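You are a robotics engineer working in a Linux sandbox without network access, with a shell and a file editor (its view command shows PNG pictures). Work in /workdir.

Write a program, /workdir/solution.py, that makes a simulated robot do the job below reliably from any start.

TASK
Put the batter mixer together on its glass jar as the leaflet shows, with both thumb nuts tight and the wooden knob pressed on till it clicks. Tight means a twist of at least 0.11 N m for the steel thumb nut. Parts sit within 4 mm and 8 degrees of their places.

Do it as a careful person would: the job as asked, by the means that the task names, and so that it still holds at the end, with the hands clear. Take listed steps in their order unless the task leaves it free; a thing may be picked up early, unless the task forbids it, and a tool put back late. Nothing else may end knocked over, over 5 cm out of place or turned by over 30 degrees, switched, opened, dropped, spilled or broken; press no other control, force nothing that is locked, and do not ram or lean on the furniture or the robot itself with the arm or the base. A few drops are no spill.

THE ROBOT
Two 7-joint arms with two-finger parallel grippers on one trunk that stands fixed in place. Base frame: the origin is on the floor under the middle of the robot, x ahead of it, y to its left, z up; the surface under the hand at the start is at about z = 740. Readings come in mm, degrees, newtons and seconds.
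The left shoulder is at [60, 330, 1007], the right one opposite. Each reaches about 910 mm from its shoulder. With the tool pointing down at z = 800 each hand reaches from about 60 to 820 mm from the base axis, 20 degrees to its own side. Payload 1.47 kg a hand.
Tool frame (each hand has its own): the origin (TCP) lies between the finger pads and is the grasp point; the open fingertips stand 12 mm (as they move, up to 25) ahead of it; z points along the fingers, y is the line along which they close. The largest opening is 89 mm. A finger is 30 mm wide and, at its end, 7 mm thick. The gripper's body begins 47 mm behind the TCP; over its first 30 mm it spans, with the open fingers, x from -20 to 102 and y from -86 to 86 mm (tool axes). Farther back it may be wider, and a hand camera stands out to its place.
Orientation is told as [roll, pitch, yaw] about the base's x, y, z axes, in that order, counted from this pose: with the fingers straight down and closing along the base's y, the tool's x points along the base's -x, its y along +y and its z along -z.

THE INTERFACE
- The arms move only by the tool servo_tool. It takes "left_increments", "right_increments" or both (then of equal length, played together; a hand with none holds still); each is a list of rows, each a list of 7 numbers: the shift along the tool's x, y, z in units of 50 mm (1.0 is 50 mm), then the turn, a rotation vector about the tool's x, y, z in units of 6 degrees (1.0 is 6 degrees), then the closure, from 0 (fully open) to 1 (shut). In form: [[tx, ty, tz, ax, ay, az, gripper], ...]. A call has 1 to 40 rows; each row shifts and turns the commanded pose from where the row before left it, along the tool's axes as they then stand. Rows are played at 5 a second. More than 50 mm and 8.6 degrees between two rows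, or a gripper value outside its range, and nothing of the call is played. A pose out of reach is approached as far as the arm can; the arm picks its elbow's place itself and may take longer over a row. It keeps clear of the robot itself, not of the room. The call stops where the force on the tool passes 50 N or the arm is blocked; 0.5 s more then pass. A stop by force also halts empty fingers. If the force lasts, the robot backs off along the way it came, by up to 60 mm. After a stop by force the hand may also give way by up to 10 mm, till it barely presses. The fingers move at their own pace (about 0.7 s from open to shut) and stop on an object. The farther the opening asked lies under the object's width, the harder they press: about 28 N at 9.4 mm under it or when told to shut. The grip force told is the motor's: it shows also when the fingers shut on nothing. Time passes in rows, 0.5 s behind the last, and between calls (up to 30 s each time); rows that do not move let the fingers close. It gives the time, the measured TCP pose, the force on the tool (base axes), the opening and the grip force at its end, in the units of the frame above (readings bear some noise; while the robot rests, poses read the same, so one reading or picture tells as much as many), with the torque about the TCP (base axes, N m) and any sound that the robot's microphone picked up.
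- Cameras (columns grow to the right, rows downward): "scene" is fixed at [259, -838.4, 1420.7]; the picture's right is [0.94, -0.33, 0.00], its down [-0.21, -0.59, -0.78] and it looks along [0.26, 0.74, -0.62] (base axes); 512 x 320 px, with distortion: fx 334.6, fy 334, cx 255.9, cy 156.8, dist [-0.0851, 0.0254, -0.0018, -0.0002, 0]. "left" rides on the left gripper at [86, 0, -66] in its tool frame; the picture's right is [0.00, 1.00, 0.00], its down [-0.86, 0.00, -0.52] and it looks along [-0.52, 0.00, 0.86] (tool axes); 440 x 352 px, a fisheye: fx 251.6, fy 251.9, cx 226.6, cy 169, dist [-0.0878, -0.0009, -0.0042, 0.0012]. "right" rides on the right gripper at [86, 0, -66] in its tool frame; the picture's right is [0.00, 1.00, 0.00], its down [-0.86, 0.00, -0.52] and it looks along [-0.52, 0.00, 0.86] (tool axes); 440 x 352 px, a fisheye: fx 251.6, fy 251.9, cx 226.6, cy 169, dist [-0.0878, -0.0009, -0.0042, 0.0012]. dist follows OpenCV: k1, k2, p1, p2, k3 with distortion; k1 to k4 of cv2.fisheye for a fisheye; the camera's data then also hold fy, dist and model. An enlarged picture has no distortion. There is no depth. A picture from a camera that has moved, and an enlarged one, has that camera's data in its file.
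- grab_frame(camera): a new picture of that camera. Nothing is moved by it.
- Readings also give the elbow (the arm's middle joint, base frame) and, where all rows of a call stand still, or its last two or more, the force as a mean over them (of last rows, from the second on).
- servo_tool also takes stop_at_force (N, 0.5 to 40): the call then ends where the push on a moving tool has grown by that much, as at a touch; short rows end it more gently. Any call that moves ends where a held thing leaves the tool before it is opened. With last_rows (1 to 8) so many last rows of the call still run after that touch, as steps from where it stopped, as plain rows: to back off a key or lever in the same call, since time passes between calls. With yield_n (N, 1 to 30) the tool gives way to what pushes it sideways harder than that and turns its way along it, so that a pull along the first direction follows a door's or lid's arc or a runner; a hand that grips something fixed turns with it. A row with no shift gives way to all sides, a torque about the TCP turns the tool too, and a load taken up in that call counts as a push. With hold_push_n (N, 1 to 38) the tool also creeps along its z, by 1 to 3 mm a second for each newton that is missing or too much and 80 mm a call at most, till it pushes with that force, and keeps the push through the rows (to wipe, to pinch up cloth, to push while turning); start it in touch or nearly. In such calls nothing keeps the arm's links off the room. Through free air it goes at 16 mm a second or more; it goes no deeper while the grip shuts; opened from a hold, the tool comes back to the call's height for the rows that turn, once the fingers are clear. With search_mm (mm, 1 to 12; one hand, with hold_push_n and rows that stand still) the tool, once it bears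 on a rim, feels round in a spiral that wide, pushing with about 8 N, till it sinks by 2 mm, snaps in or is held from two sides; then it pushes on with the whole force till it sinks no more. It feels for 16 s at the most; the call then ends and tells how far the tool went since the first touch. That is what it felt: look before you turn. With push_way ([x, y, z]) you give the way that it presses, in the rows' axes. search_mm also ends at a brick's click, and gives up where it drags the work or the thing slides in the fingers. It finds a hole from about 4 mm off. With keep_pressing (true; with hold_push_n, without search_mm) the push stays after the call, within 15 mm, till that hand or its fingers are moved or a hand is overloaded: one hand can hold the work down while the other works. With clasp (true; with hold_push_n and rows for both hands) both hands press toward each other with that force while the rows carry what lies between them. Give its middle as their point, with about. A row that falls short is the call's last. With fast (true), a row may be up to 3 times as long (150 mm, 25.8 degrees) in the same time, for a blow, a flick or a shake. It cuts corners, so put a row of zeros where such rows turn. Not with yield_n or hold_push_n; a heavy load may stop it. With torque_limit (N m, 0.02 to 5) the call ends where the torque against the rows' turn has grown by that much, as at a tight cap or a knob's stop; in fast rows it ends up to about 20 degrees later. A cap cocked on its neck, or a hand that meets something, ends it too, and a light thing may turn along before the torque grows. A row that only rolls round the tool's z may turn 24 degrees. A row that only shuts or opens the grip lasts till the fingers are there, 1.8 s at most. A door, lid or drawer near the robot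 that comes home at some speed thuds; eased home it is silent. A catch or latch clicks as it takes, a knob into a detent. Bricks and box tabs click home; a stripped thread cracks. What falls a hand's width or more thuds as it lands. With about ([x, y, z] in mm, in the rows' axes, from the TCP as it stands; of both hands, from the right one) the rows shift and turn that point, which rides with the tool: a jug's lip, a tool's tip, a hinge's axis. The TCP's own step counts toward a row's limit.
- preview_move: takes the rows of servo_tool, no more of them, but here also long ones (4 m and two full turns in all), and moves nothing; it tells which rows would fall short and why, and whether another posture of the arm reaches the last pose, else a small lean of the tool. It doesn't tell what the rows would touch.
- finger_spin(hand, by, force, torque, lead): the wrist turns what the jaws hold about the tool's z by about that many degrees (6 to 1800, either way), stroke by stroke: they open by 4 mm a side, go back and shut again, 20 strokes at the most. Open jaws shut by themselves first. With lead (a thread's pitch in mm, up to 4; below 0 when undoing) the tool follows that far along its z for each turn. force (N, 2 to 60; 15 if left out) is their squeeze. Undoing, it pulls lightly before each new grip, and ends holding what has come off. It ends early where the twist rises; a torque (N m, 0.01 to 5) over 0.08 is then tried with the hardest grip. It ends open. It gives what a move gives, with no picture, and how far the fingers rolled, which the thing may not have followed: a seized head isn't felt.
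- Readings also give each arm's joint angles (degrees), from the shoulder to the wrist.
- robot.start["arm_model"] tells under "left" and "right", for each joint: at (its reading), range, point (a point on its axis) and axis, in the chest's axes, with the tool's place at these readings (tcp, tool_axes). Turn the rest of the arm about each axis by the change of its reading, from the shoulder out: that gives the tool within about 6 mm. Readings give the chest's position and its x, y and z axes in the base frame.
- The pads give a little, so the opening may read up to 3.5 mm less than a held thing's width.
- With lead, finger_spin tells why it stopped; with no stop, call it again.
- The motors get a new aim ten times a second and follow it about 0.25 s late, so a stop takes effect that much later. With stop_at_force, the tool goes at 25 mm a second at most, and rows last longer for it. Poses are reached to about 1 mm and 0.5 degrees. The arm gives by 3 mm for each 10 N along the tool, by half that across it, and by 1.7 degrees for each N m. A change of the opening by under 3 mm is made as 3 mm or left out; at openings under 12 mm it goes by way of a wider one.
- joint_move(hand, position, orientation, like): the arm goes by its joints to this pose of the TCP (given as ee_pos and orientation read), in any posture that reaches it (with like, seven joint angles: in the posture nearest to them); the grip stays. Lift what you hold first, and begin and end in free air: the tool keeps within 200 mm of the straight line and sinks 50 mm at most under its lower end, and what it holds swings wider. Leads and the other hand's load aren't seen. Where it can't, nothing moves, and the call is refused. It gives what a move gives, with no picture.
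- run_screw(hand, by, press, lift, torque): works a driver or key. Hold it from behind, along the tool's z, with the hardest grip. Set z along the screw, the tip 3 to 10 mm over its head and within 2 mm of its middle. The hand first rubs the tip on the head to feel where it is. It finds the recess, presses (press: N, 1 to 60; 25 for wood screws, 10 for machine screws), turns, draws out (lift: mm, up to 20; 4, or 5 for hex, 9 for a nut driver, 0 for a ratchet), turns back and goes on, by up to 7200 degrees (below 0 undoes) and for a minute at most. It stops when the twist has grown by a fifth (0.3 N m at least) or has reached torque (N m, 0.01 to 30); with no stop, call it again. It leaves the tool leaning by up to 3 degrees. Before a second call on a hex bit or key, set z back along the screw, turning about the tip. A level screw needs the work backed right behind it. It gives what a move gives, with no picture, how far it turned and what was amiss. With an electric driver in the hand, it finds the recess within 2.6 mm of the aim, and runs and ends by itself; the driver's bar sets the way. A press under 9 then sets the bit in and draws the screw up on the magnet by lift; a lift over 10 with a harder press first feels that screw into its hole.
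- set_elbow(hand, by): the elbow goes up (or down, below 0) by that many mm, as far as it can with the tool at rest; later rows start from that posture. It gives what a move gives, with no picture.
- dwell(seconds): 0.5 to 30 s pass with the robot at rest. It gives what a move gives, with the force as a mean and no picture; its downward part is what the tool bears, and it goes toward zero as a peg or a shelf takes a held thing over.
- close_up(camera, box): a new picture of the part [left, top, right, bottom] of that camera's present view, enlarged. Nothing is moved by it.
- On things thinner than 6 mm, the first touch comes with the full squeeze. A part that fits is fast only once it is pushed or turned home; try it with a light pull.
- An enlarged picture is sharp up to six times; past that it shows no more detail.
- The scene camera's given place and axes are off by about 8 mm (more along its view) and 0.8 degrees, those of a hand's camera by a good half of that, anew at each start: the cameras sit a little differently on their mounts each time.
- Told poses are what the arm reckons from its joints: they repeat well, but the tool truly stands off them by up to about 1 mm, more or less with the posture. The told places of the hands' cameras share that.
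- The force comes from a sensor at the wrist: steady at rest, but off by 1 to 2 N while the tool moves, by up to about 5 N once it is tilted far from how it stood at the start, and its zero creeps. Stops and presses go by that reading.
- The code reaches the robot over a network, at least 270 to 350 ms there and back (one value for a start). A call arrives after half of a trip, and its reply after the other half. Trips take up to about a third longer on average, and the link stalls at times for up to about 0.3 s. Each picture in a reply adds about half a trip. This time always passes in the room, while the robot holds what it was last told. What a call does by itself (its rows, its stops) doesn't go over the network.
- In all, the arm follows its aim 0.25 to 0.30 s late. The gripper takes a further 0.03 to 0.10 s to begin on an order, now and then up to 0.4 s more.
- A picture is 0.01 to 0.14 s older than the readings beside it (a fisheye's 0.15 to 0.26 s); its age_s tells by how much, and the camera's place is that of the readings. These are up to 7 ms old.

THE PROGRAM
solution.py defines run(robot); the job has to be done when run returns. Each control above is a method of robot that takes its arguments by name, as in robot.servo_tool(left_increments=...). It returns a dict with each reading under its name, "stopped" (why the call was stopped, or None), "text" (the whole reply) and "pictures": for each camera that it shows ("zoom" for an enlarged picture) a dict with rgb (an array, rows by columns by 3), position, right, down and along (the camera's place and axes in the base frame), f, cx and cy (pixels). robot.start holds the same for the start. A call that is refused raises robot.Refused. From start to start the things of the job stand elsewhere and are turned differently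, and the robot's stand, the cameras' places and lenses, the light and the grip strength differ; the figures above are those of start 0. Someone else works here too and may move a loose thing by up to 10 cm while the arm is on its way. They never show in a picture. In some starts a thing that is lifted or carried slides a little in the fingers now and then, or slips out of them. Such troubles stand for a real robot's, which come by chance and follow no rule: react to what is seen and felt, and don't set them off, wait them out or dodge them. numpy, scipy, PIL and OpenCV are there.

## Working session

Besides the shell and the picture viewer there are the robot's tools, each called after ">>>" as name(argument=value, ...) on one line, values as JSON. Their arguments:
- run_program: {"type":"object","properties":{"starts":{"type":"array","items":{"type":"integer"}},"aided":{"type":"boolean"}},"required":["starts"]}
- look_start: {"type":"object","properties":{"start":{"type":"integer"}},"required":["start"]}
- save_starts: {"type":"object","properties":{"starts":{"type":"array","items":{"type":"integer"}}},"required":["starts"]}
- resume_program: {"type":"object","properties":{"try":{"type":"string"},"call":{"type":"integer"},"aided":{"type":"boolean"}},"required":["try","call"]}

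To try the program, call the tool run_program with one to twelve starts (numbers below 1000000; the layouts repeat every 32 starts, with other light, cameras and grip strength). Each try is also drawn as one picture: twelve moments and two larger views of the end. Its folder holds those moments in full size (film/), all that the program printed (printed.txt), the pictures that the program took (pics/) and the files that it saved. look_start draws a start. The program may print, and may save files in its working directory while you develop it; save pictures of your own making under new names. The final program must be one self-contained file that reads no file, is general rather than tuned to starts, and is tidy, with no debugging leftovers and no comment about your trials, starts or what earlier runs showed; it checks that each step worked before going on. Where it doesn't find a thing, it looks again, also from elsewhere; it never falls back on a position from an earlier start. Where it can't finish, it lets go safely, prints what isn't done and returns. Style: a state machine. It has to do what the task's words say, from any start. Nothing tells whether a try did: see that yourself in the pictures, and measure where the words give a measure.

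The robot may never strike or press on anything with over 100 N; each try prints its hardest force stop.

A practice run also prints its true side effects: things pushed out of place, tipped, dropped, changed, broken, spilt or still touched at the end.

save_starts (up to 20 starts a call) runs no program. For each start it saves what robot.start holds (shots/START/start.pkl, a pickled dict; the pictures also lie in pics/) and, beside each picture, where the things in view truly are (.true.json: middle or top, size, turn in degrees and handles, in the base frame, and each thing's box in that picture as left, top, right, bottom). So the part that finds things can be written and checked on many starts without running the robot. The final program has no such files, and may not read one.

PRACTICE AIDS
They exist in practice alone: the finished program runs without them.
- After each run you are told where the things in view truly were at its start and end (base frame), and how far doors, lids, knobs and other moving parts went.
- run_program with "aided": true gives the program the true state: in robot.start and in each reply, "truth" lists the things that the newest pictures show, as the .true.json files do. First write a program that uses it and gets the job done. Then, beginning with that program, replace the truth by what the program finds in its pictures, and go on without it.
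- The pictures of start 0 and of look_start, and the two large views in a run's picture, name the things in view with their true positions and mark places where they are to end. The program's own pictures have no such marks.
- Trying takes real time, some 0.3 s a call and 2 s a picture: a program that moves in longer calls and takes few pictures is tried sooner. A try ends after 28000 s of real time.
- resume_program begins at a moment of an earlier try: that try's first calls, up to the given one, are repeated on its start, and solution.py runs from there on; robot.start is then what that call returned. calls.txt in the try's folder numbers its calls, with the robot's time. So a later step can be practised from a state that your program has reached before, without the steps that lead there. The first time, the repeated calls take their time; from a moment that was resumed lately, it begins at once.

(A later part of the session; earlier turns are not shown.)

View /workdir/dev/m.png

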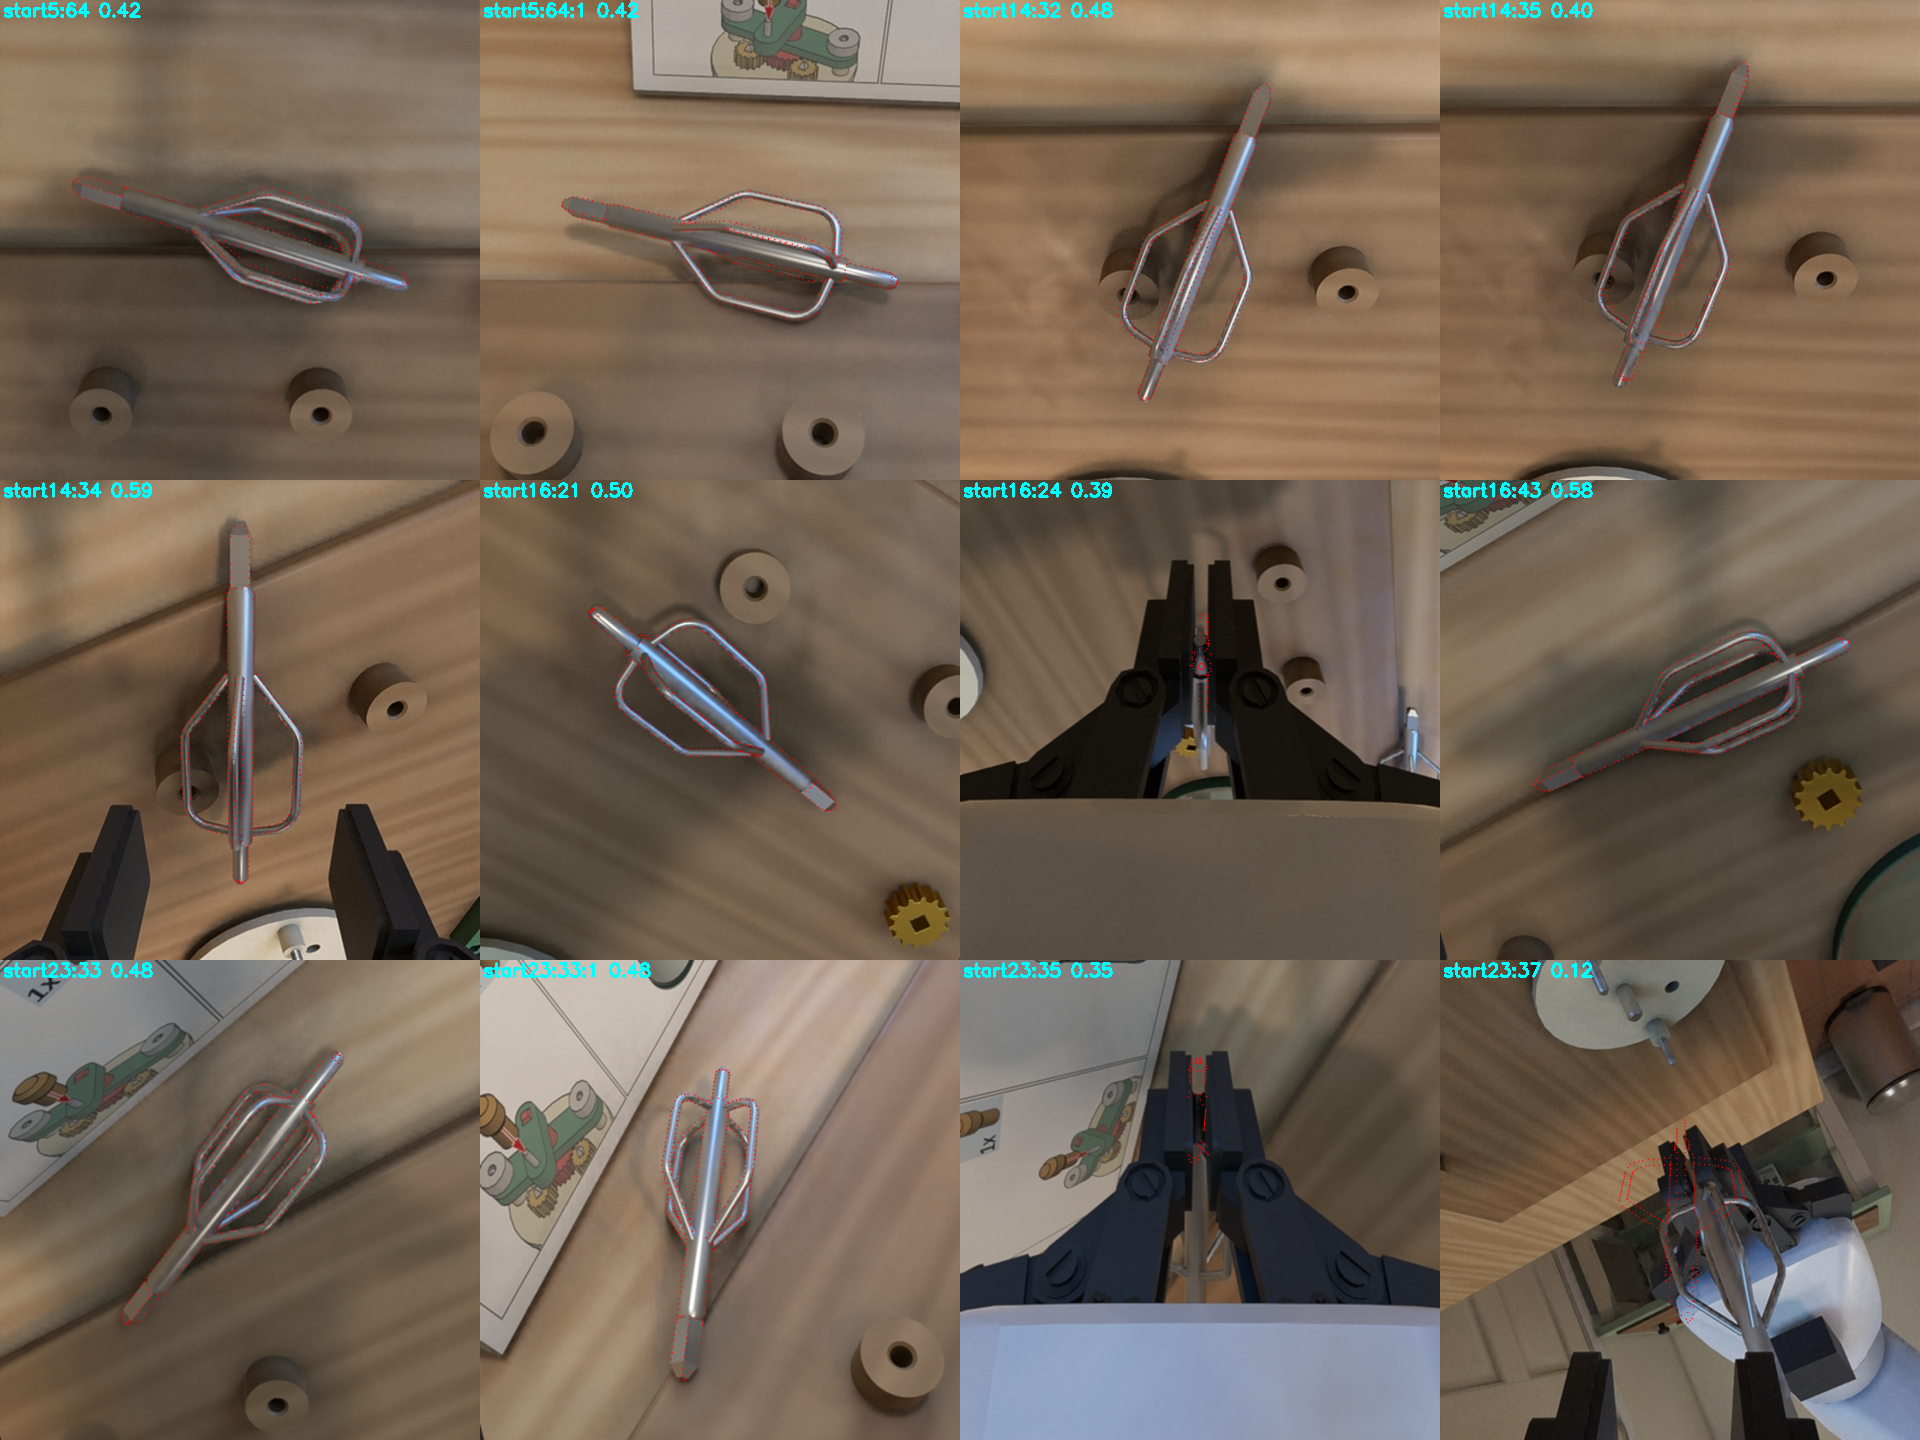

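```bash
cd /workdir; wc -l src/*.py; cat src/00_head.py src/10_geometry.py src/20_shape.py src/25_parts.py
```

```text
    13 src/00_head.py
    85 src/10_geometry.py
   106 src/20_shape.py
   155 src/25_parts.py
   312 src/30_vision.py
   167 src/35_survey.py
    88 src/40_kin.py
    51 src/42_hand.py
   116 src/43_world.py
   323 src/45_arm.py
   154 src/60_grasp.py
   558 src/70_job.py
  2128 total
import collections
import contextlib
import functools
import itertools
import operator

import cv2
import numpy as np
from scipy.spatial import cKDTree
from scipy.spatial.distance import cdist
from scipy.spatial.transform import Rotation


# ---------------------------------------------------------------- geometry

X, Y, Z = np.eye(3)
QUARTERS = (0, 90, 180, 270)
first = operator.itemgetter(0)


def unit(v):
    v = np.asarray(v, float)
    return v / (np.linalg.norm(v, axis=-1, keepdims=True) + 1e-12)


def norm(v):
    return float(np.linalg.norm(v))


def turn(axis, degrees):
    """Rotation matrix about an axis."""
    return cv2.Rodrigues(unit(axis) * np.radians(degrees))[0]


def rotvec(R):
    """Rotation vector of a matrix, in degrees."""
    return Rotation.from_matrix(R).as_rotvec(degrees=True)


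def pose(p=(0, 0, 0), R=np.eye(3)):
    T = np.eye(4)
    T[:3, :3], T[:3, 3] = R, p
    return T


def inv(T):
    return pose(-T[:3, :3].T @ T[:3, 3], T[:3, :3].T)


def apply(T, points):
    return np.asarray(points, float) @ T[:3, :3].T + T[:3, 3]


def shifted(T, by):
    return pose(T[:3, 3] + by, T[:3, :3])


def frame(z, x=X):
    """Rotation with this z axis and its x axis as near to x as can be."""
    z = unit(z)
    y = np.cross(z, x)
    y = unit(y if norm(y) > 1e-6 else np.cross(z, np.roll(x, 1)))
    return np.column_stack([np.cross(y, z), y, z])


def heading(degrees):
    return np.array([np.cos(np.radians(degrees)), np.sin(np.radians(degrees)), 0.0])


def bearing(v):
    return float(np.degrees(np.arctan2(v[1], v[0])))


def angle(a, b):
    return float(np.degrees(np.arccos(np.clip(unit(a) @ unit(b), -1, 1))))


def wrap(degrees, period=360.0):
    return (degrees + period / 2) % period - period / 2


def downward(side, lean=0.0):
    """Tool pointing down, its camera towards the bearing `side` and its fingers leaning that way."""
    return frame(-Z, heading(side)) @ turn(Y, lean)


def turn_between(A, B):
    """Degrees by which two poses are turned against each other."""
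    return float(np.degrees(np.arccos(np.clip(((A[:3, :3] * B[:3, :3]).sum() - 1) / 2, -1, 1))))


def between(A, B, count):
    """Poses in equal steps along the straight way from A, ending with B."""
    shift, spin = B[:3, 3] - A[:3, 3], rotvec(A[:3, :3].T @ B[:3, :3])
    return [pose(A[:3, 3] + share * shift, A[:3, :3] @ turn(spin, share * norm(spin)))
            for share in np.arange(1, count + 1) / count]


# ---------------------------------------------------------------- shapes

def ring(radius, z, at=(0, 0), n=40, phase=0.0):
    a = np.radians(phase) + np.arange(n) * 2 * np.pi / n
    return np.column_stack([at[0] + radius * np.cos(a), at[1] + radius * np.sin(a), np.full(n, float(z))])


def square(side, z, at=(0, 0)):
    return ring(side / 2 ** 0.5, z, at, 4, 45)


def slot(x0, x1, radius, z):
    """Outline of a bar along x with round ends."""
    a = np.radians(np.linspace(-90, 90, 13))
    end = np.column_stack([radius * np.cos(a), radius * np.sin(a), np.zeros(13)])
    return np.vstack([end + [x1, 0, z], -end + [x0, 0, z]])


def teeth(count, root, tip, root_width, tip_width, z, phase=0.0):
    foot = (root ** 2 - root_width ** 2 / 4) ** 0.5
    tooth = np.array([[foot, -root_width / 2, z], [tip, -tip_width / 2, z],
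                      [tip, tip_width / 2, z], [foot, root_width / 2, z]])
    return np.vstack([tooth @ turn(Z, phase + 360 * i / count).T for i in range(count)])


class Shape:
    """A rigid thing as triangles, which hide, and points on the edges that a camera may see.

    Each edge point has the edge's direction and the normals of the two faces that meet there.
    A sharp edge shows whenever one of them faces the camera, any other only as an outline.
    """

    def __init__(self, step):
        self.step = step
        self.triangles = np.zeros((0, 3, 3))
        self.edges = np.zeros((0, 4, 3))
        self.sharp = np.zeros(0, bool)

    def middle(self):
        return self.edges[:, 0].mean(0)

    def _edges(self, starts, ends, normals, others, sharp):
        for a, b, n, m, s in zip(starts, ends, normals, others, np.broadcast_to(sharp, len(starts))):
            count = max(1, round(norm(b - a) / self.step))
            rows = [[a + (b - a) * (i + 0.5) / count, unit(b - a), n, m] for i in range(count)]
            self.edges = np.concatenate([self.edges, rows])
            self.sharp = np.r_[self.sharp, [s] * count]

    def solid(self, rings, smooth=False, caps=(True, True)):
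        """Add the body spanned by these rings; a cap that is False is buried in another body."""
        rings = np.array(rings)
        ahead = np.roll(rings, -1, axis=1)
        axis = unit(np.cross(rings[0], ahead[0]).sum(0))
        sides = unit(np.cross(ahead[:-1] - rings[:-1], rings[1:] - rings[:-1]))
        faces = [np.broadcast_to(-axis, rings[0].shape), *sides, np.broadcast_to(axis, rings[0].shape)]
        for i in range(len(rings)):
            if (i > 0 or caps[0]) and (i < len(rings) - 1 or caps[1]):
                self._edges(rings[i], ahead[i], faces[i], faces[i + 1], (faces[i] * faces[i + 1]).sum(1) < 0.93)
        for i, side in enumerate(sides):
            self._edges(rings[i], rings[i + 1], side, np.roll(side, 1, axis=0), not smooth)
            self._faces(rings[i], ahead[i], ahead[i + 1])
            self._faces(rings[i], ahead[i + 1], rings[i + 1])
        self._faces(ahead[0], rings[0], rings[0].mean(0))
        self._faces(rings[-1], ahead[-1], rings[-1].mean(0))
        return self

    def _faces(self, *corners):
        self.triangles = np.concatenate([self.triangles, np.stack(np.broadcast_arrays(*corners), axis=1)])

    def round(self, profile, at=(0, 0), n=24, caps=(True, True)):
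        """Add a turned body from (radius, z) pairs."""
        return self.solid([ring(r, z, at, n) for r, z in profile], True, caps)

    def wire(self, path, radius):
        for a, b in zip(path[:-1], path[1:]):
            T = pose(a, frame(b - a))
            self.solid([apply(T, ring(radius, z, n=8)) for z in (0, norm(b - a))], True, (False, False))
        return self

    def hole(self, outline, normal=Z):
        """Add the mouth of a hole in a flat face."""
        normals = np.broadcast_to(normal, outline.shape)
        self._edges(outline, np.roll(outline, -1, axis=0), normals, normals, True)
        return self

    def outline(self, eye):
        """Indices of the edge points that face an eye, given in the shape's frame."""
        look = unit(eye - self.edges[:, 0])
        a, b = (look * self.edges[:, 2]).sum(1), (look * self.edges[:, 3]).sum(1)
        shown = np.where(self.sharp, np.maximum(a, b) > 0.02, a * b < 0)
        return np.flatnonzero(shown & (np.abs((look * self.edges[:, 1]).sum(1)) < 0.95))

    def hides(self, eye, points):
        """Which points, given in the shape's frame, lie behind it as seen from the eye."""
        a, b, c = (self.triangles - eye).transpose(1, 0, 2)
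        normal = np.cross(b - a, c - a)
        depth = (normal * a).sum(1)
        front = depth < 0
        a, b, c, normal, depth = a[front], b[front], c[front], normal[front], depth[front]
        rays = points - eye
        inside = (rays @ np.cross(a, b).T <= 0) & (rays @ np.cross(b, c).T <= 0) & (rays @ np.cross(c, a).T <= 0)
        short = rays - 0.6 * unit(rays)
        return (inside & (short @ normal.T < depth)).any(1)


# ---------------------------------------------------------------- the kit (mm)
# Each part has its origin in the middle of its underside and z along the way it goes on.
# The jar and the plate share their x and y: the bridge runs along x, the beaters stand at -y.

SHAFTS = ((-26, -16), (26, -16))
POSTS = ((-50, 9), (50, 9))
AXLE = (0, 9)
JAR_HEIGHT, SOCKET_TOP, SOCKET_FLOOR = 110, 24, 8
PLATE_TOP, SPACER_TOP, AXLE_TOP, STUD_TOP = 6, 19, 28, 40
BRIDGE_THICK, NUT_THICK, GEAR_THICK = 8, 14, 12
HUB_TOP, RED_TOP = 38, 54
CRANK_ARM, CRANK_THICK, CRANK_PIN_TOP = 23, 14, 30
BEATER_LENGTH, KNOB_HEIGHT, NUT_WIDTH, NUT_COLLAR, THREAD_PITCH = 126, 36, 26.1, 4, 1.0
BRASS_TEETH, BRASS_PHASE, RED_TEETH, RED_PHASE = 14, 7.7, 28, 3.8
BOARD_THICK, BOARD_HALF = 12, np.array([170, 430])
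LEAFLET_WIDTH, LEAFLET_HEIGHT, LEAFLET_LEAN = 420, 297, 27


def jar_shape():
    shape = Shape(2.5)
    for at in SHAFTS:
        shape.round([(8, 6), (8, SOCKET_TOP)], at, caps=(False, True)).hole(ring(5.2, SOCKET_TOP, at, 20))
    for radius, z in ((60.9, JAR_HEIGHT), (55.8, JAR_HEIGHT), (61.7, 7.5)):
        shape.hole(ring(radius, z, n=64))
    return shape


def beater_shape():
    shape = Shape(2).round([(1, 0), (2.9, 2), (2.9, 18)], n=12, caps=(True, False))
    shape.round([(4.4, 18), (4.4, 107.2)], n=12)
    shape.solid([square(5.9, 107.2), square(5.9, 121.3), square(2.4, BEATER_LENGTH)], caps=(False, True))
    loop = np.array([[3.8, 0, 21.5], [14, 0, 23.6], [18.6, 0, 27], [20.1, 0, 31.7], [20.1, 0, 59.2], [3.8, 0, 80]])
    for quarter in range(4):
        shape.wire(loop @ turn(Z, 90 * quarter).T, 1.35)
    return shape


def bridge_outline(z):
    return slot(-48.8, 48.8, 14, z)


def plate_shape(bridged=False):
    shape = Shape(2.5).solid([ring(63, 0), ring(63, PLATE_TOP)], True)
    if bridged:
        shape.solid([bridge_outline(SPACER_TOP + z) + [*AXLE, 0] for z in (0, BRIDGE_THICK)], True)
    for at in SHAFTS:
        shape.hole(ring(4.8, PLATE_TOP, at, 20))
    for at in POSTS:
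        shape.round([(7, PLATE_TOP), (7, SPACER_TOP)], at, 20, (False, True))
        shape.round([(3, SPACER_TOP), (3, STUD_TOP - 1.5), (2, STUD_TOP)], at, 12, (False, True))
    return shape.round([(5, PLATE_TOP), (5, AXLE_TOP - 1.5), (3.5, AXLE_TOP)], AXLE, 16, (False, True))


def brass_shape():
    shape = Shape(1.2).solid([teeth(BRASS_TEETH, 10.5, 12.7, 2.7, 1.2, z, BRASS_PHASE) for z in (0, GEAR_THICK)], True)
    return shape.hole(square(6.8, GEAR_THICK)).hole(square(6.8, 0), -Z)


def red_shape():
    shape = Shape(1.8).solid([teeth(RED_TEETH, 22.6, 24.7, 3.1, 1.3, z, RED_PHASE) for z in (0, GEAR_THICK)], True)
    shape.round([(9, GEAR_THICK), (9, HUB_TOP - 1.2), (8, HUB_TOP)], n=32, caps=(False, True))
    return shape.solid([square(10, HUB_TOP), square(10, RED_TOP - 3), square(7, RED_TOP)], caps=(False, True))


def bridge_shape():
    shape = Shape(2).solid([bridge_outline(z) for z in (0, BRIDGE_THICK)], True)
    for x, _ in POSTS:
        shape.hole(ring(3.55, BRIDGE_THICK, (x, 0), 16))
    return shape.hole(ring(9.6, BRIDGE_THICK, n=32))


def nut_shape():
    shape = Shape(1.2).solid([ring(13.5, z, n=12) for z in (NUT_COLLAR, NUT_THICK)])
    shape.round([(7, 0), (7, NUT_COLLAR)], caps=(True, False))
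    return shape.hole(ring(3.83, NUT_THICK, n=12)).hole(ring(3.83, 0, n=12), -Z)


def crank_shape():
    shape = Shape(1.5).solid([slot(-23.9, 23.9, 11, z) for z in (0, CRANK_THICK)], True)
    shape.hole(square(10.25, CRANK_THICK, (-CRANK_ARM, 0)))
    return shape.round([(3, CRANK_THICK), (3, CRANK_PIN_TOP - 1.2), (2, CRANK_PIN_TOP)], (CRANK_ARM, 0), 16, (False, True))


def knob_shape():
    return Shape(1.5).round([(9, 0), (9, 17), (12.5, 21), (12.5, 31), (8, KNOB_HEIGHT)], n=32)


def stand_shape():
    return Shape(1.5).round([(12, 0), (12, 16)], n=32).hole(ring(4.6, 16, n=16))


def rails_shape():
    """The two rails on which the bridge is laid out, in the bridge's frame."""
    shape = Shape(2)
    for x in (-28, 28):
        shape.solid([square(1, z) * [5, 36, 1] + [x, 0, 0] for z in (-8, 0)])
    return shape


def drum(radius):
    """A gear's wheel without its teeth."""
    return Shape(1.5).round([(radius, 0), (radius, GEAR_THICK)], n=32)


def attitudes(tilts, bearings, spins=(0,)):
    """Rotations that tip z by each tilt towards each of so many bearings, after each spin about z."""
    return [turn(Z, 360 * i / bearings) @ turn(Y, tilt) @ turn(Z, spin)
            for tilt in tilts for i in range(bearings if tilt % 180 else 1) for spin in spins]


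class Kind:
    """What is known of one kind of part.

    core: height of its middle on its own axis. lies: the ways in which it is looked for.
    plain: its shape as seen from afar. phases, spins: turns about its axis for a first and a last fit.
    bulk: points that its edges leave out.
    """

    def __init__(self, name, shape, colour, core, lies, plain=None, phases=(0,), spins=(0,), bulk=()):
        self.name, self.shape, self.colour, self.lies = name, shape, colour, lies
        self.plain, self.phases, self.spins = plain or shape, phases, spins
        self.core = np.array([0.0, 0.0, core])
        points = np.vstack([shape.edges[:, 0], *bulk])
        self.cloud = points[np.unique(np.round(points / 2.5), axis=0, return_index=True)[1]]
        self.radius = float(np.linalg.norm(self.cloud - self.core, axis=1).max())


@functools.cache
def kit():
    level = attitudes([0], 1, range(0, 360, 6))
    any_side = attitudes([0, 180], 1) + attitudes([20, 160], 8) + attitudes([40, 60, 80, 100, 120, 140], 18)
    one_side = attitudes([0], 1) + attitudes([20], 8) + attitudes([40, 60, 85], 18)
    brass_pitch, red_pitch = 360 / BRASS_TEETH, 360 / RED_TEETH
    kinds = [
        Kind("jar", jar_shape(), "green", 12, level, bulk=[ring(61, z, n=64) for z in range(15, JAR_HEIGHT, 8)]),
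        Kind("plate", plate_shape(), "grey", 6, level,
             bulk=[ring(r, PLATE_TOP, n=r) for r in range(8, 60, 8)] + [ring(55, -5.5)]),
        Kind("red gear", red_shape(), "red", 9, one_side, drum(23.7).round([(9, GEAR_THICK), (9, HUB_TOP)]),
             np.arange(3) * red_pitch / 3, np.arange(7) * red_pitch),
        Kind("bridge", bridge_shape(), "green", 4, level[:30]),
        Kind("crank", crank_shape(), "green", 9,
             [turn(Z, yaw) @ turn(Y, tilt) for yaw in range(0, 360, 10) for tilt in (0, 22, -22)]),
        Kind("brass gear", brass_shape(), "yellow", 6, one_side, drum(12),
             np.arange(4) * brass_pitch / 4, np.arange(7) * brass_pitch),
        Kind("beater", beater_shape(), "grey", 63, attitudes([92, 106], 72, (0, 45)), spins=range(0, 90, 15)),
        Kind("thumb nut", nut_shape(), "grey", 8, any_side, spins=range(0, 30, 6)),
        Kind("knob", knob_shape(), "wood", 20,
             attitudes([0, 180], 1) + attitudes([25], 8) + attitudes([50, 80, 110], 24)),
        Kind("stand", stand_shape(), "wood", 12, level[:1]),
        Kind("rails", rails_shape(), None, -4, ()),
        Kind("bridged plate", plate_shape(True), None, 6, level),
    ]
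    return {kind.name: kind for kind in kinds}
```

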